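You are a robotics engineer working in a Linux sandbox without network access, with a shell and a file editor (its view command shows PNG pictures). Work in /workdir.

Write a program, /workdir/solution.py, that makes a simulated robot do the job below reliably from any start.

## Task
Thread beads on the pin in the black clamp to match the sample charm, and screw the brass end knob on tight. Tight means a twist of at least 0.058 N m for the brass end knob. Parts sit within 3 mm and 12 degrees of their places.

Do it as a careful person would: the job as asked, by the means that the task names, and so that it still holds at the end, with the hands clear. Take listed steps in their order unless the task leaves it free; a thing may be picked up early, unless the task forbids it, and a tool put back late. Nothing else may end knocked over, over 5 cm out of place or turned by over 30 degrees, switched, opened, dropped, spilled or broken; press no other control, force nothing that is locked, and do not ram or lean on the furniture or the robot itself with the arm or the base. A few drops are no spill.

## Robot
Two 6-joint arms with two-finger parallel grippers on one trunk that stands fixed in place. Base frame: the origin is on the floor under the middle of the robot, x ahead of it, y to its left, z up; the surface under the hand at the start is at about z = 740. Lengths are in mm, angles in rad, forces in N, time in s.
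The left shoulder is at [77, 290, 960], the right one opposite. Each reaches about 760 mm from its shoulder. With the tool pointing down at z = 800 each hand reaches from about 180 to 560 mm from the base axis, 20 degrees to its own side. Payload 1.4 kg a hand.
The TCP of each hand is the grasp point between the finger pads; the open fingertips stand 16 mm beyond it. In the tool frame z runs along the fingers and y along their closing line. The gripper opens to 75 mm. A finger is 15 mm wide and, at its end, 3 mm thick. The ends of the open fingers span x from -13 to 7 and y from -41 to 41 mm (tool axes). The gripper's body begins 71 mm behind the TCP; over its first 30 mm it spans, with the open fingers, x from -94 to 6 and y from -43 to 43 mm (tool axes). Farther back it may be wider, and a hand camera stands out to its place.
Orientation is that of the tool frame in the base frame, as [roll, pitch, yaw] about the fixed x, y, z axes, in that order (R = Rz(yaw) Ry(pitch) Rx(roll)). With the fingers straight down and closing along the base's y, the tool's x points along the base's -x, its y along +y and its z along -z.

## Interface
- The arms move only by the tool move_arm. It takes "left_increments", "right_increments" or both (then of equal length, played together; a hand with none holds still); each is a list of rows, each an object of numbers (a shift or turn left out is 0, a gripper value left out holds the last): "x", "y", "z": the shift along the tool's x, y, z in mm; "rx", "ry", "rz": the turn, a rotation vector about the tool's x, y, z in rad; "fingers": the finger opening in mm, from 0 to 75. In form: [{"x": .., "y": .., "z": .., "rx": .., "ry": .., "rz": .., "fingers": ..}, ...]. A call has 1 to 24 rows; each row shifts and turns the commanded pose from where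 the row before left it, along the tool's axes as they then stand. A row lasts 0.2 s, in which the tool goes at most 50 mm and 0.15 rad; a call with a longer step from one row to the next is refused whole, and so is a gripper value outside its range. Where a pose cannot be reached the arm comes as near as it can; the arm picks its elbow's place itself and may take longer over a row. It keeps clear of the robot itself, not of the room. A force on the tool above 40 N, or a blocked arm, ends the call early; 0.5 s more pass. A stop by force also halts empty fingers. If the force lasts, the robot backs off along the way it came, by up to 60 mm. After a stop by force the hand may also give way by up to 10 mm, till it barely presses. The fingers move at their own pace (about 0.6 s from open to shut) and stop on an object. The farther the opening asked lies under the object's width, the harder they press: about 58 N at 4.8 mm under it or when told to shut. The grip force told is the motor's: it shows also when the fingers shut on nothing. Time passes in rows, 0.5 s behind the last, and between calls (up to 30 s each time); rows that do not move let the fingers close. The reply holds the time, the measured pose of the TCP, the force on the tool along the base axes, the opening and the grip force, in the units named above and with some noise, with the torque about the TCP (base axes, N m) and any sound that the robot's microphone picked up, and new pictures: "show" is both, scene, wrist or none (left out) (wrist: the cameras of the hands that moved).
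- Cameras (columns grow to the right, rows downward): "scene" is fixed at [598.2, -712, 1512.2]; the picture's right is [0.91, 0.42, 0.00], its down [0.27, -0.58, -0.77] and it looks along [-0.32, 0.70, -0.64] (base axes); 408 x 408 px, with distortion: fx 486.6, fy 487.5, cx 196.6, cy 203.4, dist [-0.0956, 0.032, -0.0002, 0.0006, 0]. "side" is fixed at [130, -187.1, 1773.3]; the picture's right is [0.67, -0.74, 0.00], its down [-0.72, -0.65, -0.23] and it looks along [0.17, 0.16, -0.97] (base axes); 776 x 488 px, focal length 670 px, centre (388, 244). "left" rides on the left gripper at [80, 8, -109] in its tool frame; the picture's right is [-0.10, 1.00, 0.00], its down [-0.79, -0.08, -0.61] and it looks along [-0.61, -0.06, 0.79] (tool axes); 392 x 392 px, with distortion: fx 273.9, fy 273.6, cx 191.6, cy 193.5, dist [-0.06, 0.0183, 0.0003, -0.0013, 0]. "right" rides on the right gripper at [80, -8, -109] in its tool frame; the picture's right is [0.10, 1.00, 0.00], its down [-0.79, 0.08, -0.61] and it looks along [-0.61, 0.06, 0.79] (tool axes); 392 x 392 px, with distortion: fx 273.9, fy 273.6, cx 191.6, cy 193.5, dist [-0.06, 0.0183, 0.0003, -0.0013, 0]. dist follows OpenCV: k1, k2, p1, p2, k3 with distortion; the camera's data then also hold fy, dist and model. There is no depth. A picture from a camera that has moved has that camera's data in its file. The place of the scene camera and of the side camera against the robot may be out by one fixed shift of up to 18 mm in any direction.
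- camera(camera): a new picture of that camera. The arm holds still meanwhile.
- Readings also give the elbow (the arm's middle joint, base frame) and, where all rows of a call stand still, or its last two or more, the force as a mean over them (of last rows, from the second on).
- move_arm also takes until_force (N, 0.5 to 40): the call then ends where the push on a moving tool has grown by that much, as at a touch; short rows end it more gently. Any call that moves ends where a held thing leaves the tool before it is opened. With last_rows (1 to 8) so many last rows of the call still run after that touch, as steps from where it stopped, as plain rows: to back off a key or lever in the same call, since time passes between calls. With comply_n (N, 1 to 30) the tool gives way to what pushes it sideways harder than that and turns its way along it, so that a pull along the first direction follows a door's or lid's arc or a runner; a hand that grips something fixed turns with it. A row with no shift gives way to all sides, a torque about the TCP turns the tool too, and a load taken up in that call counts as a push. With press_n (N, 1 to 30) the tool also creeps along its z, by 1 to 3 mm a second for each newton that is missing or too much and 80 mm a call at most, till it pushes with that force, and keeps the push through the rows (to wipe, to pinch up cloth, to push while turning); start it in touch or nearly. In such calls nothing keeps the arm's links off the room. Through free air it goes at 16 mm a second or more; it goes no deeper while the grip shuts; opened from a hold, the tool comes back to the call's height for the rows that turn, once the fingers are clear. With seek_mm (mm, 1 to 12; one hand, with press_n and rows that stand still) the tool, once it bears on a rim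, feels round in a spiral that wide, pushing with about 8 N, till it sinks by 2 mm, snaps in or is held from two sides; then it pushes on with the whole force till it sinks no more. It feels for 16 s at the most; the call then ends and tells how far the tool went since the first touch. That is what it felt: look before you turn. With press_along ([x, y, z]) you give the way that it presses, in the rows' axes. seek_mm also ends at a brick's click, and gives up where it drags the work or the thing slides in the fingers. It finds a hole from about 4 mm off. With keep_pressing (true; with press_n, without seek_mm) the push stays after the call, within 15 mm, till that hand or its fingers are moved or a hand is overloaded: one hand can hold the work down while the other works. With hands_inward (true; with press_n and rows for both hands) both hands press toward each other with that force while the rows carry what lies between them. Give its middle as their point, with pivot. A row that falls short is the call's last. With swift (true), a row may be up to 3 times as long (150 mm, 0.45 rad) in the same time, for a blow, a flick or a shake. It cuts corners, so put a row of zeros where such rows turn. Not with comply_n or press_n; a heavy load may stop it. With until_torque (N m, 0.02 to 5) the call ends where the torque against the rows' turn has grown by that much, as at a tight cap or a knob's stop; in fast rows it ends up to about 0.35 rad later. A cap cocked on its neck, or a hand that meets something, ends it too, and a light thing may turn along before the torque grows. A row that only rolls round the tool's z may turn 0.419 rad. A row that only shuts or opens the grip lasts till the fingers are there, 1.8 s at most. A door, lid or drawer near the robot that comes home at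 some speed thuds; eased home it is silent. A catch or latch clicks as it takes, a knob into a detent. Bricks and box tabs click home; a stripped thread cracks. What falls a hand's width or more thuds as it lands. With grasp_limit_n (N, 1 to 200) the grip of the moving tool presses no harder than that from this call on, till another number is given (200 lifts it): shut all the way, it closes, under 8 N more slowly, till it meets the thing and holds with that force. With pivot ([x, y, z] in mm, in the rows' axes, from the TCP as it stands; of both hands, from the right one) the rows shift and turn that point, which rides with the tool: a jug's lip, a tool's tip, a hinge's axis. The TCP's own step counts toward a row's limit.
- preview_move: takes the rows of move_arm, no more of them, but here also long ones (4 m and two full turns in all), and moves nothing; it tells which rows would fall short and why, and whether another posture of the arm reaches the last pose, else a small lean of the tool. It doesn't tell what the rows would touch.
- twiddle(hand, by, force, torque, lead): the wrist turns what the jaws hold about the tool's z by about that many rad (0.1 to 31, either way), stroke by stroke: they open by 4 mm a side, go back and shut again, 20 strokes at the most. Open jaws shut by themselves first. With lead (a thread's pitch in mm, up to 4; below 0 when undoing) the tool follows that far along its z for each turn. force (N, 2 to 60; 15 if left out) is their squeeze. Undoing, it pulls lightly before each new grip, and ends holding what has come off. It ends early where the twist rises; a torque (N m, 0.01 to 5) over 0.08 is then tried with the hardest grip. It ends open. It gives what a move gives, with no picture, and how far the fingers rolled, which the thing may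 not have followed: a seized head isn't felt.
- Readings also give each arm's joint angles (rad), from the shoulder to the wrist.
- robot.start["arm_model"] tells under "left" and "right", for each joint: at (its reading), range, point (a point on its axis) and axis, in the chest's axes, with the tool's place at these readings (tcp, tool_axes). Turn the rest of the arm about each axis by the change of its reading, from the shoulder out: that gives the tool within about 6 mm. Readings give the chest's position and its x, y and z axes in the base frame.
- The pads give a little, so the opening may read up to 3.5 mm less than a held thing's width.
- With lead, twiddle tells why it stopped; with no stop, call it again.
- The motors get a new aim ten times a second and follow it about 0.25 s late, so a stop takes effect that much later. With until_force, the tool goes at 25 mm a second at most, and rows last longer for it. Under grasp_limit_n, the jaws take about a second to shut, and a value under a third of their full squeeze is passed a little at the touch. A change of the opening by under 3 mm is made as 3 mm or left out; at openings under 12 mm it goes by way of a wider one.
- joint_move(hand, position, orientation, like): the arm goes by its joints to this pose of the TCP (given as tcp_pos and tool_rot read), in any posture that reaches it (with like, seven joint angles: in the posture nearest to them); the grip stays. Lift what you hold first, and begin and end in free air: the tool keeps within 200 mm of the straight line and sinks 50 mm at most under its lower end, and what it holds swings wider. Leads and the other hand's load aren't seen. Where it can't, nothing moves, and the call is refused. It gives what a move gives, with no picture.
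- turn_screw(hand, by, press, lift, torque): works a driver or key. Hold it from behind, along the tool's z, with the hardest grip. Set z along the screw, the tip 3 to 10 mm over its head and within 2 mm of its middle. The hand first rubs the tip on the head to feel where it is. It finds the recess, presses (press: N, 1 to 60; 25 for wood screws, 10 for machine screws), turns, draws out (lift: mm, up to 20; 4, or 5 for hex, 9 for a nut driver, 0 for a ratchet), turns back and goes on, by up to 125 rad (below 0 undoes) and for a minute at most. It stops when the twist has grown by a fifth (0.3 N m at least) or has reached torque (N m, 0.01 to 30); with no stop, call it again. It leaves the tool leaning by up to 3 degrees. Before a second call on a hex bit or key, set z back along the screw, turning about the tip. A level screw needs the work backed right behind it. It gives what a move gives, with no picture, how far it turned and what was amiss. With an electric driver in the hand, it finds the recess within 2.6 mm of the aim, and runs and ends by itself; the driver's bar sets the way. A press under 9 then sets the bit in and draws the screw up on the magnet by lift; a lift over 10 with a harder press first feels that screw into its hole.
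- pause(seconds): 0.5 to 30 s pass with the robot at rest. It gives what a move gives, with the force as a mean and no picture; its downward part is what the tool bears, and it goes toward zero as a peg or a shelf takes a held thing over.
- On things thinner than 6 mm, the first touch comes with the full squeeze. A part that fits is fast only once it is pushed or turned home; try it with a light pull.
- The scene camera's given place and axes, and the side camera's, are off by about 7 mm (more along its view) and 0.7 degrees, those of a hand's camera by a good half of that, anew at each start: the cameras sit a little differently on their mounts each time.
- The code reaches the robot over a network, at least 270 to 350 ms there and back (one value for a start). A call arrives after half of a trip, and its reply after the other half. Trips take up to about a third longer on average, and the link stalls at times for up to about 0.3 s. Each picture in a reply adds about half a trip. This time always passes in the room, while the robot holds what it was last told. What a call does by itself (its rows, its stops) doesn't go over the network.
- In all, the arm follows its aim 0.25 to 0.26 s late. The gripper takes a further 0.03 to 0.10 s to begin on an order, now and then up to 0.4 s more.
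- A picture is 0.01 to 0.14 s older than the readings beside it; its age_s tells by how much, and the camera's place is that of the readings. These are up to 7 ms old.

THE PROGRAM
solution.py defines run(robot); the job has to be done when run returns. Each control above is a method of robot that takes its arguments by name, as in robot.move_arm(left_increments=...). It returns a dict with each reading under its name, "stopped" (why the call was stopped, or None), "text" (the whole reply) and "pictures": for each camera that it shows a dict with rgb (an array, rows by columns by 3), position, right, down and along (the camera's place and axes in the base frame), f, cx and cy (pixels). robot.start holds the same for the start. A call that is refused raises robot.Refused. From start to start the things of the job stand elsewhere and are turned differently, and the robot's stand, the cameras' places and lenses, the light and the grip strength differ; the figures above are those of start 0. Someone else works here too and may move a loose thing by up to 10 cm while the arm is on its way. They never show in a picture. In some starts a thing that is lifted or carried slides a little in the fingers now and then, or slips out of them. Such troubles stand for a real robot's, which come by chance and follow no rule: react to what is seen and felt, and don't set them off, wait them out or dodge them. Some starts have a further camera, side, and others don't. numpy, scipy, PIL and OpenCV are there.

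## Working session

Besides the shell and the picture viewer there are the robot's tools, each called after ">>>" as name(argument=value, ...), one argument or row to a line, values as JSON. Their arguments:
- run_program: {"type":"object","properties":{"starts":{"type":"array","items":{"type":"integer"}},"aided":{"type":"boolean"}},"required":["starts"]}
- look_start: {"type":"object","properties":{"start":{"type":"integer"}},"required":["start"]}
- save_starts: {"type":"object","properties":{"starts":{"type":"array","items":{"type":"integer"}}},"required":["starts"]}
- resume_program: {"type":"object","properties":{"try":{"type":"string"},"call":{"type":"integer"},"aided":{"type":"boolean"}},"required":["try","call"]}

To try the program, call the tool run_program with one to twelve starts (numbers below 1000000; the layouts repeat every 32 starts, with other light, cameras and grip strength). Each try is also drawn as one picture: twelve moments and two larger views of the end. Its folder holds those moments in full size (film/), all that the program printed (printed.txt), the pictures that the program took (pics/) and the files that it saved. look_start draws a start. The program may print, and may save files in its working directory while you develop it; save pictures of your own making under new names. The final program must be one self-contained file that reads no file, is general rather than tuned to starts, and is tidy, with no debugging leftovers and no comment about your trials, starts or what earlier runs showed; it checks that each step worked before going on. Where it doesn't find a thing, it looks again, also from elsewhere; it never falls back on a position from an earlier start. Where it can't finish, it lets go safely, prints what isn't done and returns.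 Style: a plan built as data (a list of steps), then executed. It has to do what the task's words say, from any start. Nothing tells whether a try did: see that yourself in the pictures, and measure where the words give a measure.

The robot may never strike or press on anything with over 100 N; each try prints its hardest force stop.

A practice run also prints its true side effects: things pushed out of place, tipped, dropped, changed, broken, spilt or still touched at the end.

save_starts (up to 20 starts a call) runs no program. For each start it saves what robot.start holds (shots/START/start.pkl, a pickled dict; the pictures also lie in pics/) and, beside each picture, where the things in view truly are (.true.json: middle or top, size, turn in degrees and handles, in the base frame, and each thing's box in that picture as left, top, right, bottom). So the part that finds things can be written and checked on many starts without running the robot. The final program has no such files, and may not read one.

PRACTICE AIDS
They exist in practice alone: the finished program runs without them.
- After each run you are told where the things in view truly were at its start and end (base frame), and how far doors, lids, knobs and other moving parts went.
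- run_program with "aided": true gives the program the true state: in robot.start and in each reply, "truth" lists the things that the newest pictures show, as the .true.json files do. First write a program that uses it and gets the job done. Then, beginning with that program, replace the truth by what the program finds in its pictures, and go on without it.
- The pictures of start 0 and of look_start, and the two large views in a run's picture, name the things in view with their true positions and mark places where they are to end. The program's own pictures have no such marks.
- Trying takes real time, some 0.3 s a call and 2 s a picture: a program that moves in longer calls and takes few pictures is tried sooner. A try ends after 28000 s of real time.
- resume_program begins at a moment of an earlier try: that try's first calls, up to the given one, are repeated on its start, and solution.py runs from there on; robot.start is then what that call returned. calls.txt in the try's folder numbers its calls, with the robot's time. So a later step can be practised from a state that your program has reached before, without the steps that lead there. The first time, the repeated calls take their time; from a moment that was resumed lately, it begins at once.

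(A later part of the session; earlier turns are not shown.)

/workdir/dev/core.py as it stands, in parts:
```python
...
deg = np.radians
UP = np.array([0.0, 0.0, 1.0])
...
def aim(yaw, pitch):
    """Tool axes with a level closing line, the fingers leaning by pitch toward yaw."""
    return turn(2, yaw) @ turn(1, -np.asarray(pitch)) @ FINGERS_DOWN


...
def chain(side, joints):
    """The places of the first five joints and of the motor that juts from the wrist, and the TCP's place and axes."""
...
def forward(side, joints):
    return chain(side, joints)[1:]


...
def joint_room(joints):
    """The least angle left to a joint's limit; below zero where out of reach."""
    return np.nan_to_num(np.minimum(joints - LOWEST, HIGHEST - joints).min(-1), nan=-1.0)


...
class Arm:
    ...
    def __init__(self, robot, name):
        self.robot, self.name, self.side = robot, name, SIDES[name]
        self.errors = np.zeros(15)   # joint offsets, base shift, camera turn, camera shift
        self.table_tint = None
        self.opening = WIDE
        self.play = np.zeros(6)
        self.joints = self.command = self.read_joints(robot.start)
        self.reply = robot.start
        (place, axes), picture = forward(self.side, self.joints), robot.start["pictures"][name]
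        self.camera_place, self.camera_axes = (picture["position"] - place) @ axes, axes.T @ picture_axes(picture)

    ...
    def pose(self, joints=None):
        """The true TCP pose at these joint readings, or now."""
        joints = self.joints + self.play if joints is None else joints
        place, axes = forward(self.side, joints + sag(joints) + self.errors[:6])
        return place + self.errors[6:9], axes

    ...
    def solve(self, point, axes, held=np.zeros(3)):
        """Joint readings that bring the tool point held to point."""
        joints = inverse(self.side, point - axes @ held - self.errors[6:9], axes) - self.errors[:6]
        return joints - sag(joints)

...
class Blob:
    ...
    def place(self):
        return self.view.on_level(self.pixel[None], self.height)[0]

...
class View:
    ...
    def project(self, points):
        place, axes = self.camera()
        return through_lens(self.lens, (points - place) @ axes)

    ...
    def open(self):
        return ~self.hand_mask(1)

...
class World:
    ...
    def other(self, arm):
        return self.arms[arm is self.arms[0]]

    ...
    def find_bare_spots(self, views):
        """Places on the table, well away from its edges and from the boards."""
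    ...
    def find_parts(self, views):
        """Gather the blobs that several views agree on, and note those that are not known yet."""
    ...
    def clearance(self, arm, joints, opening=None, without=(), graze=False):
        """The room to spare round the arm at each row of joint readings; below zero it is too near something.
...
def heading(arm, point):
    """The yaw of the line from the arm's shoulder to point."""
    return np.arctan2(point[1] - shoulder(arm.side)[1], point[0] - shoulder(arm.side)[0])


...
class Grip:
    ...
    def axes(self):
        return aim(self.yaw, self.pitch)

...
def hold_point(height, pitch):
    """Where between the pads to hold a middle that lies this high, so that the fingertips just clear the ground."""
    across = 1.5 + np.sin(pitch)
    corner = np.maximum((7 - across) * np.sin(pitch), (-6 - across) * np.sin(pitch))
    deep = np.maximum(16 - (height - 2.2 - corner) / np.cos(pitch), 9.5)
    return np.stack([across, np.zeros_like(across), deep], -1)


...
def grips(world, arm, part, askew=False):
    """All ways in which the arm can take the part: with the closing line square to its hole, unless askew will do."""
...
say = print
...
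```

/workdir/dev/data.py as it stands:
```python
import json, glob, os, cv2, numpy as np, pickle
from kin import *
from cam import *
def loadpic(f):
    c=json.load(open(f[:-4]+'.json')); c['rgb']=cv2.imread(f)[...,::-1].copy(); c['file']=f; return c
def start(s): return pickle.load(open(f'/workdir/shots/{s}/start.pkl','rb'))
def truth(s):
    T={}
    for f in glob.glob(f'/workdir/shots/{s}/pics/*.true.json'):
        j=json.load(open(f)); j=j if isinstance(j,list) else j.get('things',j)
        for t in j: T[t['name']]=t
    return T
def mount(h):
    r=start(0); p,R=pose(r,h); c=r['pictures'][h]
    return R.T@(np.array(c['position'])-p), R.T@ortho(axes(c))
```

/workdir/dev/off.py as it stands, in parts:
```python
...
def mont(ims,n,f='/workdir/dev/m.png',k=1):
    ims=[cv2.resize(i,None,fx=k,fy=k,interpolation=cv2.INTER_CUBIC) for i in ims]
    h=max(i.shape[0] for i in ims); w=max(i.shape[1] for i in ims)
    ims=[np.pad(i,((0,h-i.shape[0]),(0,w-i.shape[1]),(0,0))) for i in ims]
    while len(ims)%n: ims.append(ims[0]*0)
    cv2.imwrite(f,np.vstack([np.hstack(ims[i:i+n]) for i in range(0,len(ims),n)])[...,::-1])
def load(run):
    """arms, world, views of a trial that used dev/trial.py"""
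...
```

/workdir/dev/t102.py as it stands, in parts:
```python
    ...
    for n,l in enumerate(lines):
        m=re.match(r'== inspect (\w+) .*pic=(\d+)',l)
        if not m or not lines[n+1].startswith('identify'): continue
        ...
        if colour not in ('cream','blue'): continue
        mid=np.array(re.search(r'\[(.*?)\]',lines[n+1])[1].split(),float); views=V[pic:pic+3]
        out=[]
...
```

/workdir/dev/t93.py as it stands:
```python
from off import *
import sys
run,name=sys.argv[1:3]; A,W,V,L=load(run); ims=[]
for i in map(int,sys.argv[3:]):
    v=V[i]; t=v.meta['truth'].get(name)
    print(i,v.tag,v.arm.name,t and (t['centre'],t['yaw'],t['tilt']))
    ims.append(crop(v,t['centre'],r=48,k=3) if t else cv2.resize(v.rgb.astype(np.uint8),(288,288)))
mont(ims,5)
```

```bash
cd /workdir; sed -n '/== thread gold/,/TROUBLE/p' runs/030_start116/say.txt | cut -c1-170 | grep -v "threaded\|  pin \| hold " | head -80
```

```text
== thread gold round t=668 pic=101
== inspect gold t=668 pic=101
identify left gold round [236.46 225.17 749.33] tilt 0 clear 1.03 [0.7  0.51 0.24]
== pick gold round right [90. 28.] open 35 cost 0.5 t=686 pic=104 [236.46 225.17 749.33] ('yellow round bead', [239.0, 222.0, 749.0], 168.0, 0)
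 sight [-2.01 -1.11 -0.16] fill 0.69 clear [1.06 1.05]
 sight [-0.6   0.8   0.14] fill 0.75 clear [1.02 1.02]
 sight [-0.05  1.04  0.21] fill 0.74 clear [0.89 0.95]
 touch 2.8 [ 0.55 -0.07  0.84] [-1.77, -4.88, 5.68]
 sight [ 0.22 -3.71 -1.53] fill 0.74 clear [0.86 0.85]
 sight [ 1.73  0.12 -0.14] fill 0.77 clear [0.94 0.94]
 at [-1.02 -2.39 -0.57]
 sight [-0.66 -0.14  0.46] fill 0.77 clear [0.98 0.98]
 at [-3.31 -1.73 -1.67]
 sight [-0.49 -0.1   0.28] fill 0.79 clear [0.98 0.97]
 at [-1.1  -1.98 -1.06]
 sight [ 0.25  0.05 -0.01] fill 0.80 clear [0.97 0.97]
 at [ 0.67 -1.79 -1.03]
 width 18.5 29.5
== set_on_pin   t=800 pic=113
 measure far -0.27 high -0.93 score 0.78 tip [413.16  70.08 897.93] miss [-0.32 -0.06 20.68]
 measure far 0.14 high 0.58 score 0.78 tip [412.81  70.02 897.35] miss [-0.12 -0.77  7.99]
 DOWN -0.2 [-5.17, -5.35, 2.57]
 measure far -0.39 high -0.78 score 0.81 tip [412.28  70.64 898.01] miss [-0.83  0.12 21.36]
 measure far -0.02 high -0.28 score 0.78 tip [413.43  70.38 898.3 ] miss [ 2.43 -1.97  7.92]
 measure far 0.74 high 0.16 score 0.74 tip [413.45  69.62 898.14] miss [ 1.25 -1.64  8.72]
 measure far -1.76 high 0.02 score 0.74 tip [413.23  71.44 898.11] miss [ 3.4  -0.05  7.93]
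 measure far 0.17 high 0.95 score 0.72 tip [412.28  71.43 897.16] miss [ 1.78 -0.16  8.36]
 DOWN -0.2 [-5.08, -5.18, 2.5]
 measure far -0.02 high -0.60 score 0.78 tip [412.41  69.91 897.53] miss [-0.61 -1.41 20.61]
 measure far -0.58 high 0.17 score 0.81 tip [411.84  70.62 897.35] miss [-1.12  0.03  7.11]
 DOWN -0.3 [-4.02, -4.3, 2.47]
 measure far 5.79 high -0.67 score 0.40 tip [411.81  65.15 900.91] miss [-5.54 -1.44 15.02]
 measure far -6.32 high -1.37 score 0.75 tip [412.5   71.48 902.28] miss [6.46 0.2  7.91]
 measure far -0.54 high -0.18 score 0.82 tip [410.87  72.31 902.46] miss [0.21 0.89 8.98]
 measure far 0.57 high -0.06 score 0.80 tip [411.11  71.68 902.52] miss [-1.05 -0.91  8.7 ]
 measure far 0.12 high 0.10 score 0.81 tip [411.46  71.47 902.42] miss [-0.34 -1.3   8.46]
 measure far 0.06 high 0.26 score 0.79 tip [411.47  71.4  902.16] miss [-0.12 -1.15  8.44]
 measure far -0.03 high -0.22 score 0.81 tip [412.02  71.3  902.38] miss [ 0.11 -1.69  7.99]
 DOWN 6.0 [-3.54, -4.03, 3.11]
 measure far -1.37 high -1.29 score 0.79 tip [412.18  71.04 897.36] miss [-0.7  -0.37 19.01]
 measure far -0.14 high -0.90 score 0.78 tip [412.55  71.11 898.26] miss [0.61 0.73 8.09]
 measure far -1.10 high 0.59 score 0.76 tip [411.91  72.36 897.68] miss [1.39 1.67 8.04]
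 measure far 0.37 high 0.27 score 0.79 tip [411.9   71.98 897.4 ] miss [-0.45  0.63  8.23]
 measure far 0.42 high -0.40 score 0.82 tip [412.26  71.47 897.81] miss [-0.36  0.33  7.88]
 measure far -0.36 high 0.40 score 0.79 tip [412.27  71.84 897.41] miss [0.38 0.78 7.88]
 measure far 1.75 high -0.32 score 0.81 tip [413.09  69.82 897.73] miss [-2.12 -0.57  8.3 ]
 measure far 0.37 high -1.29 score 0.78 tip [413.81  69.25 898.48] miss [-3.22 -0.69 20.71]
 measure far -0.72 high -0.01 score 0.82 tip [412.3   70.28 898.49] miss [ 0.84 -1.22  8.17]
 measure far 0.40 high 1.07 score 0.78 tip [412.47  69.84 897.42] miss [-0.14 -2.83  9.32]
 measure far 0.03 high -0.14 score 0.80 tip [412.53  69.79 897.56] miss [-0.22 -2.6   9.28]
 DOWN 1.6 [-3.12, -2.69, 2.66]
TROUBLE thread the gold round bead the pin does not go into the hole
== thread gold round t=1187 pic=168
== inspect gold t=1195 pic=170
identify right gold round [ 538.73 -147.34  748.18] tilt 0 clear 1.07 [0.29 0.36 0.54]
== pick gold round right [20. 28.] open 35 cost 0.3 t=1212 pic=173 [ 538.73 -147.34  748.18] ('yellow round bead', [540.0, -148.0, 749.0], 84.0, 0)
 sight [-1.56 -1.2  -0.34] fill 0.80 clear [1.03 1.03]
 sight [-1.86 -0.11 -0.31] fill 0.81 clear [1. 1.]
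 sight [-0.86 -0.58 -0.2 ] fill 0.80 clear [0.98 0.98]
 touch -2.5 [-0.9   1.7  -4.61] [-4.72, -1.56, 6.26]
 sight [0.81 2.42 0.74] fill 0.80 clear [0.95 0.95]
 sight [-0.02  0.58  1.66] fill 0.83 clear [1.01 1.01]
 at [-0.19  0.26  1.46]
 width 19.2 28.0
== set_on_pin   t=1246 pic=179
 measure far 2.66 high 2.95 score 0.56 tip [413.96  68.28 896.65] miss [-1.72 -2.75 21.05]
 measure far 0.43 high 0.33 score 0.78 tip [411.68  68.32 896.32] miss [0.07 1.25 9.41]
 measure far -0.16 high 0.09 score 0.79 tip [411.51  68.53 896.23] miss [ 0.38 -0.73  9.27]
 DOWN 10.2 [-2.07, -2.28, 0.22]
 NUDGED 3.6 apart 1.8 [1.46, 1.29, 0.62]
== thread blue cube t=1317 pic=188
== inspect blue t=1317 pic=188
identify right blue cube [358.13  22.82 746.83] tilt 0 clear 1.08 [0.51 0.69 0.43]
== pick blue cube left [274.   8.] open 30 cost 1.6 t=1329 pic=191 [358.13  22.82 746.83] ('blue cube bead', [361.0, 23.0, 748.0], 4.0, 0)
 sight [-0.86  1.22 -0.11] fill 0.59 clear [0.83 0.83]
 sight [ 0.07 -0.93  0.09] fill 0.19 clear [0.81 0.81]
 sight [ 0.11 -0.17  0.02] fill 0.16 clear [0.75 0.75]
 touch 1.9 [-0.58 -0.33 -0.34] [-1.07, 1.13, 5.72]
 sight [ 0.05  2.06 -0.4 ] fill 0.33 clear [0.71 0.71]
 sight [ 0.6  -0.05  0.22] fill 0.45 clear [0.75 0.75]
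```

```bash
cd /workdir/dev; cat dry.py; cat > t103.py <<'E'
from off import *
import sys
run=sys.argv[1]; A,W,V,L=load(run)
print('errors',[(a.name,np.degrees(a.errors[:6]),a.errors[6:9],np.degrees(a.errors[9:12]),a.errors[12:]) for a in A])
for i,v in enumerate(V):
    if v.tag.startswith('survey') or (len(sys.argv)>2 and i in map(int,sys.argv[2:])):
        out=[]
        for b in v.blobs:
            T=[t for n,t in v.meta['truth'].items() if n.endswith(('bead','knob')) and {'brass':'gold','yellow':'gold'}.get(n.split()[0],n.split()[0])==b.colour]
            if not T: out.append('?'+b.colour); continue
            t=min(T,key=lambda t:np.linalg.norm(t['centre']-b.place())); d=(b.place()-t['centre'])[:2]
            out.append('%s(%.0f,%.0f)'%(b.colour[0],*d))
        print(i,v.arm.name,np.degrees(v.joints).round(),*out)
E
python t103.py 030_start118 68 69 70 74 75 76 80 81 82 86 87 88
```

```text
"""all planning of the job on a true layout, with ideal arms and no pictures"""
from t25 import *
from core import *
import sys, traceback
C.say=lambda *a: None
OUT=[]; DIST=[0]
def follow(self,path,*a,**k):
    path=np.vstack([self.joints,path]); assert joint_room(path).min()>-0.01, 'limit'
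    self.joints=path[-1].copy(); DIST[0]+=1
def fingers(self,o,force=None):
    self.opening=o or HELD[0]; self.reply=dict(self.reply); self.reply[self.name+'_width']=self.opening; return self.opening
class V:
    def __init__(s,a): s.arm=a
HELD=[20]
Arm.follow=follow; Arm.fingers=fingers; Arm.look=lambda s:V(s); Arm.jump=lambda s,j:None; Arm.halt=lambda s:None
def settle(s,point,held=np.zeros(3),*a,**k): s.line(point,s.pose()[1],held); return True
Arm.settle=settle
def identify_(world,part,views): part.shape,part.axes=part.true
def grasp_(grip):
    a,p=grip.arm,grip.part; a.line(p.middle,grip.axes,grip.held); grip.part_axes; HELD[0]=p.shape.width-.8; a.fingers(0)
    OUT.append('%s%.0f(%.1f)'%(a.name[0],np.degrees(grip.pitch),grip.cost)); LAST[0]=grip
def touch_(arm,middle,held):
    arm.line(middle,arm.pose()[1],held); g=LAST[0]; ax=arm.pose()[1]@g.part_axes; ax=ax*(1,-1,-1) if ax[2,2]<0 and g.part.shape is not KNOB else ax; t=np.degrees(np.arccos(min(ax[2,2],1)))
    if t<20: ax=turn(2,np.arctan2(ax[1,0],ax[0,0]))
    elif g.part.shape is BARREL: ax=along(unit(ax[:,2]*(1,1,0)))
    g.part.true=(g.part.shape,ax); OUT.append('>%s@%.0f,%.0f t%.0f'%(np.degrees(np.arcsin(-arm.pose()[1][2,0])).round().astype(int),*middle[:2],t))
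LAST=[0]
C.identify=identify_; C.grasp=grasp_; C.touch_down=touch_; C.check_hold=lambda *a,**k:None; C.sight=lambda *a:None
def line_up(s,o):
    r=s.tip-s.watcher.camera()[0]; s.arm.line(s.tip+GAP*UP,s.axes,s.grip.mouth)
    az=s.arm.side*np.degrees(wrap(np.arctan2(r[1],r[0])-s.yaw)); el=np.degrees(np.arcsin(-unit(r)[2])); d=np.linalg.norm(r)
    if not 115<az<155 or el>42 or d>300: OUT.append('[az%.0f el%.0f d%.0f]'%(az,el,d))
Lineup.line_up=lambda s,o:line_up(s,o) or True; Lineup.enter=lambda s,d:s.arm.line(s.tip-d*UP,s.axes,s.grip.mouth) or True
C.bare_pin=lambda *a:0; C.front_colours=lambda *a:np.ones(5); World.find_parts=lambda s,v:None
C.read_charm=lambda *a:[('red',ROUND),('cream',CUBE),('teal',BARREL),('gold',ROUND),('blue',CUBE),('cream',ROUND)]
def kop(s): s.look_round(np.r_[s.world.pin,902],deg([-30,30]),deg(30),200); return Part('gold',np.r_[s.world.pin,903],shape=KNOB,axes=np.eye(3))
Job.knob_on_pin=kop
C.swing_back=lambda st,k,rise:swing(st,k.middle+rise*UP,KNOB_HOLD,st.end,st.start)
C.turn_knob=lambda st,k,*a:swing(st,k.middle,KNOB_HOLD,st.start,st.end)
def screw(s):
    k=s.seat_knob(); st=s.surround(k); C.turn_knob(st,k); s.withdraw(st.arm)
Job.screw_on_knob=screw
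for s in map(int,sys.argv[1:]):
    W,P=world(s)
    if W is None or any(n not in P for n in NEED): print(s,'unknown',W and [n for n in NEED if n not in P]); continue
    J=Job(Fake(s)); J.arms=W.arms; J.world=W; rng=np.random.default_rng(s); OUT.clear(); t=time.process_time()
    for n,p in P.items():
        p.colour={'brass':'gold','yellow':'gold'}.get(p.colour,p.colour); p.yellowness=0.5 if 'knob' in n else 0.8
        ax=p.axes if p.tilt<10 else turn(2,rng.uniform(0,6.28))@turn(1,deg(p.tilt)); p.true=(p.shape,ax); p.shape=p.axes=None
    sp=box(np.arange(270,601,30),np.arange(-300,301,30),[TABLE]); rings=sp[:,None]+36*turn(2,deg(np.arange(0,360,30)))[:,:,0]
    W.bare_spots=sp[(W.floor(sp,35)==TABLE)&(sp[:,0]>W.pin[0]-165)&(abs(sp[:,1]-W.pin[1])<245),:2]
    try:
        J.read_sample(); plan=assembly(J)
        for st in plan:
            u=execute(J,[st]); OUT.append('|')
            if u: OUT.append('FAIL'); break
    except Exception: traceback.print_exc()
    print(s,W.pin.astype(int),' '.join(OUT),'%.0fs'%(time.process_time()-t),flush=True)
errors [('left', array([ 0.19,  0.37,  0.06,  0.49, -0.91,  0.39]), array([ 7.94, -0.76,  1.41]), array([0.08, 0.53, 0.1 ]), array([0.29, 0.76, 1.48])), ('right', array([-0.04,  0.14, -0.38, -6.31,  1.08, -0.56]), array([-23.81,  -8.9 ,   1.8 ]), array([ 0.2 , -0.26,  0.21]), array([-2.7 , -3.14, -3.34]))]
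0 left [-46.  -1.  19.  -6.   2. -11.] b(2,-1) g(-2,0) g(1,-1) c(-351,-8) c(-336,16) c(-341,29)
1 left [-3. -5. 23. -6. -0. -0.] b(1,-1) g(-6,4) g(0,-1) c(100,221)
2 left [  9.  19. -10.  -7.  -9.  16.] r(17,106) g(-2,4) g(1,-1) c(-1,1)
3 left [  5.  38. -40. -10.  -5. -25.] g(3,2) c(1,0)
4 left [-23.  46. -53.  -7.   6.  -9.] r(3,2) r(9,114) t(4,1) g(97,-151)
5 left [-20.  36. -30.  -5.   0. -36.] r(2,0) r(10,107) r(2,-2) t(3,-1) t(2,-2) b(109,-268) g(103,-215) g(63,-136) g(1,1) c(-6,-300) c(-51,-221) c(0,0)
6 left [-30.  40. -43. -16.   4.  13.] r(1,-1) r(12,118) t(2,-1)
7 left [-30.  32. -27. -22.  -4. -13.] r(2,-1) r(13,113) t(4,-2) b(4,-6)
8 left [-56.  28. -19.  -9.  12.  29.] r(1,1) r(32,125) t(4,-0) t(1,-1) b(6,-4) g(-2,-1) c(105,218) c(-185,-218) c(-259,-184)
9 left [-62.  26. -18. -13.   3.  24.] b(7,-6) c(105,216) c(-184,-220)
10 left [-66.  16.  -1. -15.   0.   6.] r(3,-4) b(7,-6) c(6,-11) c(105,216) c(-184,-219)
11 left [-46.   8.   5.  -5.  -8. -11.] r(2,-0) t(1,-1) b(110,-267) b(1,-0)
12 left [-33.  10.   5. -11.  -3.  32.] r(28,115) r(3,-1) t(3,-2) b(5,-4) b(2,-1) g(-2,-0) g(1,-2) c(-6,-196) c(-183,-218)
13 right [47. -0. 19. -6. -2. 11.] c(105,210) c(4,-3)
14 right [ 4. -5. 22. -5. -0.  0.] c(101,209) c(-0,-2)
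15 right [-10.  19.  -9.  -7.   9. -15.] t(3,-1)
16 right [ -5.  39. -40. -10.   5.  25.] t(6,0)
17 right [ 23.  46. -53.  -6.  -6.   9.] r(20,152) r(9,-0) t(12,-1) c(-34,-222)
18 right [ 20.  36. -29.  -5.   0.  36.] r(15,160) r(1,-0) b(4,-1) c(111,205)
19 right [ 30.  41. -42. -17.  -4. -13.] t(5,-0) g(0,-3)
20 right [ 30.  31. -26. -22.   4.  13.] r(16,145) r(1,-2) g(86,41) g(0,-4)
21 right [ 55.  27. -18.  -9. -12. -28.] r(37,133) r(2,-2) t(4,-1) t(2,-2) b(2,-2) b(5,-3) g(167,-13) g(-1,-2) g(2,0) c(3,2) c(6,-159) c(-185,-221) c(-285,-158) c(104,214)
22 right [ 62.  26. -18. -13.  -3. -24.] r(0,-0) r(1,-2) t(1,-1) b(1,-1) g(-1,-1) g(1,1) c(2,3) c(-186,-220) c(102,215)
23 right [ 66.  16.  -1. -15.   0.  -5.] r(2,-1) t(3,0) b(2,-0) g(2,3) g(47,-81) c(5,-173) c(-186,-220) c(103,214)
24 right [46.  8.  5. -5.  9. 11.] r(2,-3) r(2,-2) t(1,-2) b(1,-2) b(5,-3) c(-185,-222)
25 right [ 33.  10.   5. -11.   3. -32.] r(2,0) t(5,-0) t(1,0) b(5,-2) g(-1,-1) c(-186,-219) c(103,213) c(3,-1)
68 right [ 21.  71. -57. -25. -19. -50.] t(-19,0)
69 right [ 19.  69. -52. -27.  -1.   1.] t(10,0)
70 right [ 16.  72. -58. -23.  17.  51.] t(16,2)
74 right [ 22.  69. -56. -25. -18. -46.] t(-11,-0)
75 right [ 18.  69. -55. -23.   4.  17.] t(12,0)
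76 right [ 16.  67. -48. -28.  14.  40.] t(10,-1)
80 right [ 25.  68. -58. -17. -22. -63.] t(-18,2)
81 right [ 19.  66. -50. -27.  -4.  -8.] t(7,-1)
82 right [ 18.  68. -54. -25.   5.  20.] t(11,1)
86 right [ 22.  66. -51. -29. -16. -39.] t(7,-0)
87 right [ 20.  68. -50. -34. -10. -22.] t(6,-0)
88 right [ 17.  73. -59. -28.  12.  33.] t(15,2) c(297,-94)
```

```bash
cd /workdir/dev; cat > t104.py <<'E'
from off import *
from copy import copy
A,W,V,L=load('030_start145'); views=[v for v in V if v.tag.startswith('survey')]
W.find_bare_spots(views); W.find_parts(views)
for a in A: a.joints=C.PARKED*(a.side,1,1,1,1,1)
print([(str(p.colour),p.middle.round()) for p in W.parts], W.pin, W.sample)
p=min(W.parts,key=lambda p:np.linalg.norm(p.middle[:2]-(623,-23))); p.shape=C.ROUND; p.axes=np.eye(3); p.middle=np.array([623.37,-23.06,747.33])
for top in (C.COLLAR,C.COLLAR+19,C.COLLAR+35,C.COLLAR+57,C.COLLAR+76,C.COLLAR+92,C.PIN_TIP-8):
    W.stack_top=top
    G=sorted((g for a in A for g in C.grips(W,a,p,askew=True)),key=lambda g:g.cost)
    print(top,len(G),[(g.arm.name,*np.degrees([g.yaw,g.pitch]).round().tolist(),g.opening,round(float(g.cost),1)) for g in G[:4]])
E
python t104.py; python t93.py 030_start145 'cream round bead' 30 31 32 157 158 159 >/dev/null; grep -h "^world" ../runs/023_start49/say.txt | cut -c1-120; sed -n 6,14p ../runs/023_start49/say.txt | cut -c1-200
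```

```text
[('teal', array([533., 112., 757.])), ('red', array([486., 113., 757.])), ('gold', array([455.,  22., 749.])), ('cream', array([623., -22., 749.])), ('blue', array([507., 223., 749.])), ('cream', array([421., -29., 749.])), ('red', array([660., -73., 749.])), ('blue', array([ 537., -171.,  757.])), ('teal', array([ 529., -279.,  749.])), ('gold', array([ 392., -235.,  749.])), ('cream', array([325.,  -6., 757.]))] [564. -29.] [727.  53.]
781.5 0 []
800.5 0 []
816.5 0 []
838.5 0 []
857.5 0 []
873.5 0 []
892.0 0 []
world [564. -29.] [725.  53.] ([565.0, -30.0, 826.0], -90.0, 0) ([727.0, 52.0, 825.0], -71.0, 0) 2 [(np.str_('teal'), ar
== make_way  t=109 pic=30
== inspect cream t=109 pic=30
identify left cream round [622.81 -22.94 747.48] tilt 0 fault 0.33 [1.03 0.73 0.4 ]
== pick cream round left [-55.  44.] open 29 cost 35.8 t=123 pic=33 [622.81 -22.94 747.48] ('cream round bead', [624.0, -24.0, 749.0], -137.0, 0)
 sight [-0.82  1.34 -0.43] fill 0.45 fault 0.29
 sight [ 0.55  1.28 -0.24] fill 0.49 fault 0.22
 sight [-0.11  1.31 -0.38] fill 0.38 fault 0.26
 touch -0.8 [ 0.13 -1.   -2.96] [-10.47, 5.23, 5.15]
 sight [-0.34 -0.8   0.  ] fill 0.36 fault 0.27
```

```bash
cd /workdir/dev; cat > t105.py <<'E'
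"""per view: the extra nod that best explains the blobs"""
from off import *
import sys
run,hand=sys.argv[1:3]; A,W,V,L=load(run); prev=None
for i,v in enumerate(V):
    if v.arm.name!=hand or not v.tag.startswith(('inspect','survey')): continue
    M=[]
    for b in v.blobs:
        T=[t for n,t in v.meta['truth'].items() if n.endswith(('bead','knob')) and {'brass':'gold','yellow':'gold'}.get(n.split()[0],n.split()[0])==b.colour and t['centre'][2]<765]
        if not T: continue
        t=min(T,key=lambda t:np.linalg.norm(t['centre']-b.place()))
        if np.linalg.norm(t['centre']-b.place())<28: M.append((b.pixel,np.array(t['centre'],float)))
    if not M: continue
    px,P=map(np.array,zip(*M)); j0=v.joints.copy(); r0=(v.project(P)-px).ravel()
    v.joints=j0+np.radians([0,0,0,1,0,0]); J=(v.project(P)-px).ravel()-r0; v.joints=j0
    k=-(J@r0)/(J@J); d=np.degrees(j0)
    tcp,ax=v.arm.pose(j0); links=C.chain(v.arm.side,j0)[0]; out=np.r_[np.cos(j0[0]),np.sin(j0[0]),0]
    print(i,v.tag[:12],d.round(),'nod %.0f'%d[1:4].sum(),'n',len(M),'extra %.1f left %.1f px'%(k,np.sqrt(np.mean((r0+k*J)**2))),'tcp lever %.0f'%((tcp-links[3])@out))
E
python t105.py 030_start118 right
```

```text
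13 survey  [47. -0. 19. -6. -2. 11.] nod 13 n 1 extra -0.1 left 3.1 px tcp lever -91
14 survey  [ 4. -5. 22. -5. -0.  0.] nod 12 n 1 extra -0.0 left 0.9 px tcp lever -92
15 survey  [-10.  19.  -9.  -7.   9. -15.] nod 3 n 1 extra 0.3 left 1.0 px tcp lever -52
16 survey  [ -5.  39. -40. -10.   5.  25.] nod -11 n 1 extra 0.6 left 0.6 px tcp lever 12
17 survey  [ 23.  46. -53.  -6.  -6.   9.] nod -13 n 2 extra 1.0 left 2.5 px tcp lever 13
18 survey  [ 20.  36. -29.  -5.   0.  36.] nod 2 n 2 extra 0.4 left 1.5 px tcp lever -44
19 survey  [ 30.  41. -42. -17.  -4. -13.] nod -18 n 2 extra 0.2 left 1.2 px tcp lever 34
20 survey  [ 30.  31. -26. -22.   4.  13.] nod -17 n 2 extra -0.0 left 1.3 px tcp lever 32
21 survey  [ 55.  27. -18.  -9. -12. -28.] nod -0 n 8 extra 0.0 left 1.5 px tcp lever -31
22 survey  [ 62.  26. -18. -13.  -3. -24.] nod -5 n 7 extra 0.0 left 0.7 px tcp lever -11
23 survey  [ 66.  16.  -1. -15.   0.  -5.] nod 0 n 4 extra 0.1 left 0.9 px tcp lever -35
24 survey  [46.  8.  5. -5.  9. 11.] nod 8 n 5 extra -0.0 left 1.7 px tcp lever -74
25 survey  [ 33.  10.   5. -11.   3. -32.] nod 5 n 6 extra 0.1 left 1.1 px tcp lever -55
49 inspect crea [ 17.  16.  44. -58.  -1.   0.] nod 1 n 1 extra 0.6 left 7.6 px tcp lever -48
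50 inspect crea [ 23.  14.  46. -57.   2.  44.] nod 3 n 1 extra 0.2 left 5.4 px tcp lever -44
68 inspect teal [ 21.  71. -57. -25. -19. -50.] nod -11 n 1 extra -3.6 left 8.1 px tcp lever 20
69 inspect teal [ 19.  69. -52. -27.  -1.   1.] nod -10 n 1 extra 1.4 left 3.5 px tcp lever -3
70 inspect teal [ 16.  72. -58. -23.  17.  51.] nod -9 n 1 extra 2.8 left 5.5 px tcp lever 12
74 inspect teal [ 22.  69. -56. -25. -18. -46.] nod -12 n 1 extra -2.0 left 4.4 px tcp lever 21
75 inspect teal [ 18.  69. -55. -23.   4.  17.] nod -9 n 1 extra 1.8 left 4.1 px tcp lever -5
76 inspect teal [ 16.  67. -48. -28.  14.  40.] nod -10 n 1 extra 1.6 left 5.5 px tcp lever 9
80 inspect teal [ 25.  68. -58. -17. -22. -63.] nod -6 n 1 extra -2.9 left 7.2 px tcp lever 6
81 inspect teal [ 19.  66. -50. -27.  -4.  -8.] nod -12 n 1 extra 0.7 left 2.7 px tcp lever 7
82 inspect teal [ 18.  68. -54. -25.   5.  20.] nod -12 n 1 extra 1.7 left 4.0 px tcp lever 9
86 inspect teal [ 22.  66. -51. -29. -16. -39.] nod -14 n 1 extra 0.9 left 1.2 px tcp lever 25
87 inspect teal [ 20.  68. -50. -34. -10. -22.] nod -16 n 1 extra 0.7 left 1.6 px tcp lever 25
88 inspect teal [ 17.  73. -59. -28.  12.  33.] nod -14 n 1 extra 2.7 left 5.4 px tcp lever 23
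92 inspect teal [ 21.  67. -49. -30. -18. -45.] nod -12 n 1 extra 0.7 left 0.6 px tcp lever 21
93 inspect teal [ 19.  68. -51. -28.  -4. -10.] nod -11 n 1 extra 1.1 left 2.7 px tcp lever 4
94 inspect teal [ 16.  68. -49. -29.  16.  46.] nod -10 n 1 extra 1.4 left 6.1 px tcp lever 12
143 inspect crea [ 17.  16.  44. -58.  -1.   0.] nod 2 n 1 extra 0.7 left 8.8 px tcp lever -48
144 inspect crea [ 23.  14.  47. -57.   2.  44.] nod 3 n 1 extra 0.2 left 5.1 px tcp lever -44
```

```bash
cd /workdir/dev; python t93.py 030_start118 'teal barrel bead' 68 69 70 71 74 75 76 77 80 81 82 83 86 87 88 > /dev/null; python - <<'E'
from off import *
A,W,V,L=load('030_start118')
ims=[]
for i in (68,69,70,74,80,86):
    v=V[i]; im=v.rgb.astype(np.uint8).copy()
    for n,t in v.meta['truth'].items():
        cv2.circle(im,tuple(int(x) for x in v.project(np.array(t['centre'],float))),3,(255,0,255),-1)
    ims.append(im)
    import json; print(i,json.load(open(v.file[:-3]+'json'))['age_s'])
mont(ims,3)
for s in L['sent']:
    if s['tag'].startswith('inspect teal') and s['t']<460: print(s['arm'],s['rows'],'%.1f'%s['t'],np.degrees(s['before']).round(),np.degrees(s['command']).round(1),np.degrees(s['after']).round(1))
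print(np.array(L['shift'][68:71]))
E
```

```text
68 0.04
69 0.017
70 0.019
74 0.032
80 0.018
86 0.034
left 16 396.5 [-50.   9.  35. -76.  16.  22.] [20.3 -3.1  4.  -7.2 -0.8 -0.8] [20.2 -2.3  5.2 -8.  -0.1  0.1]
right 18 400.9 [-20.  -2.   5.  -8.  -0.  -0.] [ 21.6  72.1 -56.5 -25.  -20.2 -50.5] [ 21.6  70.8 -56.9 -24.6 -19.3 -49.5]
right 10 404.3 [ 22.  71. -57. -25. -19. -50.] [ 18.4  66.7 -51.6 -27.1  -0.3   1.2] [ 18.7  68.6 -51.1 -27.3  -0.9   0.6]
right 9 407.5 [ 19.  69. -52. -27.  -1.   1.] [ 15.8  72.  -56.3 -23.6  17.9  51.5] [ 16.3  71.5 -57.  -24.   17.1  50.7]
left 16 443.9 [-51.   8.  30. -69.  20.  29.] [20.3 -3.1  4.  -7.2 -0.8 -0.8] [20.2 -2.4  5.3 -8.   0.1  0.1]
right 18 448.4 [-20.  -3.   5.  -8.  -0.  -1.] [ 22.4  70.3 -55.6 -25.1 -19.3 -47.2] [ 22.5  68.9 -56.2 -24.8 -18.3 -46.3]
right 11 452.0 [ 23.  69. -56. -25. -18. -46.] [ 17.2  66.4 -54.1 -21.9   4.8  18.2] [ 17.5  68.2 -53.9 -23.    4.2  17.3]
right 6 454.7 [ 17.  69. -55. -23.   4.  17.] [ 15.1  65.  -47.  -30.4  15.1  41.3] [ 15.5  66.3 -47.8 -28.7  14.3  40.4]
[[ 2.17  1.1   1.44]
 [ 0.42  0.02 -0.35]
 [ 0.94 -0.36 -0.32]]
```

View /workdir/dev/m.png

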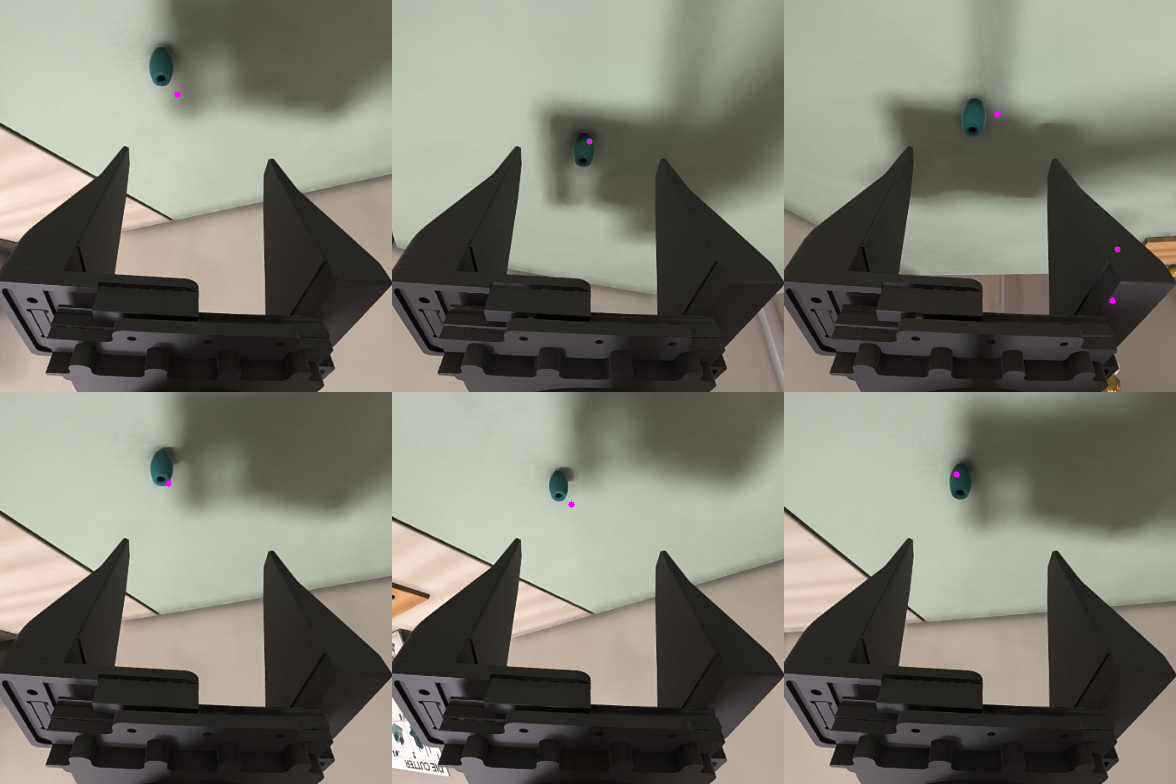

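```bash
cd /workdir/dev; cat > t106.py <<'E'
from off import *
import re,json
rows=[]
for f in sorted(glob.glob('/workdir/runs/0[23][0348]_*/say.txt')):
    run=f.split('/')[3]
    try: L=pickle.load(open(f.replace('say.txt','log.pkl'),'rb'))
    except Exception: continue
    lines=open(f).read().split('\n')
    for n,l in enumerate(lines):
        m=re.match(r'== inspect (\w+) .*pic=(\d+)',l)
        if m and lines[n+1].startswith('identify'):
            miss=np.array(re.findall(r'\[(.*?)\]',lines[n+1])[1].split(),float); pic=int(m[2])
            if len(miss)==3:
                J=np.degrees([v['joints'] for v in L['views'][pic:pic+3]]); rows.append((miss.max(),J[:,2].min(),run,pic,m[1],L['views'][pic]['arm'],J[:,1].max()))
rows.sort(reverse=True)
for r in rows[:16]: print('%.1f elbow %.0f %s %d %s %s lean %.0f'%r)
R=np.array([r[:2] for r in rows])
for lo,hi in ((-60,-54),(-54,-48),(-48,-40),(-40,-20),(-20,0),(0,90)):
    s=R[(R[:,1]>=lo)&(R[:,1]<hi),0]; print(lo,hi,len(s),np.percentile(s,[50,90,100]) if len(s) else '')
A,W,V,L=load('030_start118')
for i in (68,69,70,86):
    v=V[i]; p,ax=C.forward(v.arm.side,v.joints); print(i,p+ax@v.arm.camera_place-v.lens['position'])
E
python t106.py; python - <<'E'
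import sys; sys.path.insert(0,'/workdir/dev')
from off import *
for run in sorted(glob.glob('/workdir/runs/0[23][08]_*/log.pkl')):
    if '020' in run: continue
    L=pickle.load(open(run,'rb'))
    for h in ('left','right'):
        e=[v for v in L['views'] if v['arm']==h][-1]['errors']; print(run.split('/')[3],h[0],np.degrees(e[:6]).round(1),e[6:9].round())
E
```

```text
16.2 elbow -58 030_start118 68 teal right lean 72
15.2 elbow -58 030_start118 80 teal right lean 68
11.4 elbow -56 030_start118 74 teal right lean 69
10.6 elbow -53 028_start100 61 cream left lean 68
9.1 elbow -57 028_start112 149 blue left lean 65
4.2 elbow -59 030_start118 86 teal right lean 73
3.9 elbow 30 023_start56 277 cream left lean 24
3.0 elbow 36 023_start56 304 cream left lean 28
2.9 elbow -41 023_start50 33 gold right lean 63
2.7 elbow -49 020_start12 148 gold right lean 66
2.7 elbow -56 024_start63 155 cream left lean 62
2.4 elbow -53 020_start1 265 cream right lean 66
2.2 elbow -23 023_start55 33 red left lean 53
2.1 elbow 21 020_start0 30 red left lean 32
1.8 elbow -60 023_start58 227 gold right lean 70
1.8 elbow -18 023_start50 229 gold right lean 49
-60 -54 35 [ 1.01  7.13 16.24]
-54 -48 59 [ 1.02  1.55 10.6 ]
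-48 -40 44 [0.88 1.46 2.89]
-40 -20 52 [0.8  1.49 2.2 ]
-20 0 57 [0.78 1.52 1.78]
0 90 168 [0.58 1.19 3.87]
68 [ 0.23 -1.06  0.47]
69 [-0.37  1.02 -0.17]
70 [-0.27  1.03  0.44]
86 [ 0.23 -1.07  0.43]
028_start100 l [-0.1 -0.  -0.1 -1.6 -0.5  0.7] [-4.  4.  2.]
028_start100 r [-0.  -0.1 -0.   0.8  2.4 -2.6] [ 7. -6. -1.]
028_start102 l [-0.3  1.  -0.2 -3.2  1.2  0.7] [-9.  2.  7.]
028_start102 r [ 0.4 -0.1  0.3 -1.5 -0.7  2.3] [-3.  1.  1.]
028_start103 l [ 0.2  0.2 -0.  -1.7 -2.2 -0.3] [-1.  5.  2.]
028_start103 r [-0.1 -0.1 -0.2 -2.2  1.2 -0. ] [-7. -4.  1.]
028_start106 l [-0.4  0.3 -0.1 -1.2 -0.5 -0.8] [-2.  5.  3.]
028_start106 r [ 0.5  0.3  0.   1.5 -1.5  1.3] [ 7.  2. -1.]
028_start110 l [-0.4  1.1 -0.3 -1.8 -0.7 -1.9] [-4.  5.  6.]
028_start110 r [ 0.4 -0.1  0.6 -0.2 -0.8  1.5] [4. 0. 1.]
028_start112 l [-0.1  0.5 -0.4 -3.4 -0.9  0.4] [-12.   9.   3.]
028_start112 r [ 0.1  0.5 -0.1  2.1  0.3 -0.5] [11. -0.  2.]
028_start114 l [-0.3 -0.  -0.3 -2.9  1.   1.8] [-11.   3.   1.]
028_start114 r [ 0.2  0.1  0.  -0.6  0.2 -2.4] [ 1. -2.  3.]
028_start98 l [-0.3 -0.1 -0.2 -2.1 -2.  -0.5] [-6. 10.  2.]
028_start98 r [ 0.3 -0.2  0.1  2.8 -0.4  1.3] [13.  1. -3.]
030_start116 l [-0.3 -0.1  0.2 -0.8 -0.9  2.5] [-2.  8.  1.]
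030_start116 r [ 0.2  0.1 -0.1  1.7  0.6  2.8] [10. -2. -2.]
030_start118 l [ 0.2  0.4  0.1  0.5 -0.9  0.4] [ 8. -1.  1.]
030_start118 r [-0.   0.1 -0.4 -6.3  1.1 -0.6] [-24.  -9.   2.]
030_start133 l [-0.4 -0.  -0.1  3.8  1.1  1.7] [15. -1. -1.]
030_start133 r [ 0.5 -0.2  0.  -1.9 -0.2  0.7] [-7. -7.  0.]
030_start145 l [-0.5  0.1 -0.1 -1.7  2.4  2.9] [-7. -2.  4.]
030_start145 r [ 0.4 -0.3  0.5 -1.2 -1.2  1.8] [0. 3. 2.]
030_start152 l [-0.1  0.7 -0.2  2.4 -1.8  1.1] [14.  4.  1.]
030_start152 r [ 0.3  0.4  0.2 -0.9 -1.3 -0.2] [-3. -2.  3.]
030_start154 l [-0.1  0.5 -0.5 -3.5 -0.  -0.9] [-15.   7.   4.]
030_start154 r [-0.1  0.5 -0.1  2.7  1.2  5.3] [15.  2. -2.]
```

```bash
cd /workdir/dev; cat > t107.py <<'E'
from off import *
from core import *
A,W,V,L=load('030_start145'); views=[v for v in V if v.tag.startswith('survey')]
W.find_parts(views)
for a in A: a.joints=C.PARKED*(a.side,1,1,1,1,1)
p=min(W.parts,key=lambda p:np.linalg.norm(p.middle[:2]-(623,-23))); p.shape=C.ROUND; p.axes=np.eye(3); p.middle=np.array([623.37,-23.06,749.5])
print([(str(q.colour),q.middle.round()) for q in W.parts])
for a in A:
    print(a.name,'heading',np.degrees(heading(a,p.middle)).round())
    yaws=deg(np.arange(-120,121,5))
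    for pitch in deg(np.arange(20,73,4)):
        held=hold_point(9.5,np.array(pitch)); axes=aim(yaws,pitch); s=''
        st=np.array([a.solve(p.middle+r*UP-axes@held,axes) for r in (0,15,35)]); lim=joint_room(st).min(0); out=[]
        for i in range(len(yaws)):
            if lim[i]>0:
                room=min(W.clearance(a,st[k,i:i+1],29,(p,W.other(a)),graze=True)[0] for k in range(3))
                if room>-12: out.append('%.0f:%.0f/%.0f'%(np.degrees(yaws[i]),np.degrees(lim[i]),room))
        print(' pitch %.0f'%np.degrees(pitch),*out)
E
python t107.py; python - <<'E'
import sys; sys.path.insert(0,'/workdir/dev')
from off import *
A,W,V,L=load('030_start145')
mont([V[i].rgb.astype(np.uint8) for i in (30,31,32)]+[cv2.imread('/workdir/runs/030_start145/pics/000_scene.png')[...,::-1]],4)
E
```

```text
[('teal', array([533., 112., 757.])), ('red', array([486., 113., 757.])), ('gold', array([455.,  22., 749.])), ('cream', array([623., -23., 750.])), ('blue', array([507., 223., 749.])), ('cream', array([421., -29., 749.])), ('red', array([660., -73., 749.])), ('blue', array([ 537., -171.,  757.])), ('teal', array([ 529., -279.,  749.])), ('gold', array([ 392., -235.,  749.])), ('cream', array([325.,  -6., 757.]))]
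left heading -30.0
 pitch 20
 pitch 24
 pitch 28
 pitch 32
 pitch 36
 pitch 40
 pitch 44 -55:1/-2 -50:7/-5 -45:11/-8 -40:13/-12
 pitch 48 -65:0/-10 -60:9/-9 -55:15/-9 -50:19/-9 -45:22/-8 -40:24/-12
 pitch 52
 pitch 56
 pitch 60
 pitch 64
 pitch 68
 pitch 72
right heading 26.0
 pitch 20
 pitch 24
 pitch 28
 pitch 32
 pitch 36
 pitch 40 55:12/-9 60:6/-6
 pitch 44 55:22/-9 60:18/-6 65:12/-3 70:2/-1
 pitch 48 55:30/-9 60:26/-6 65:21/-6 70:13/-5 75:2/-5
 pitch 52
 pitch 56
 pitch 60
 pitch 64
 pitch 68
 pitch 72
```

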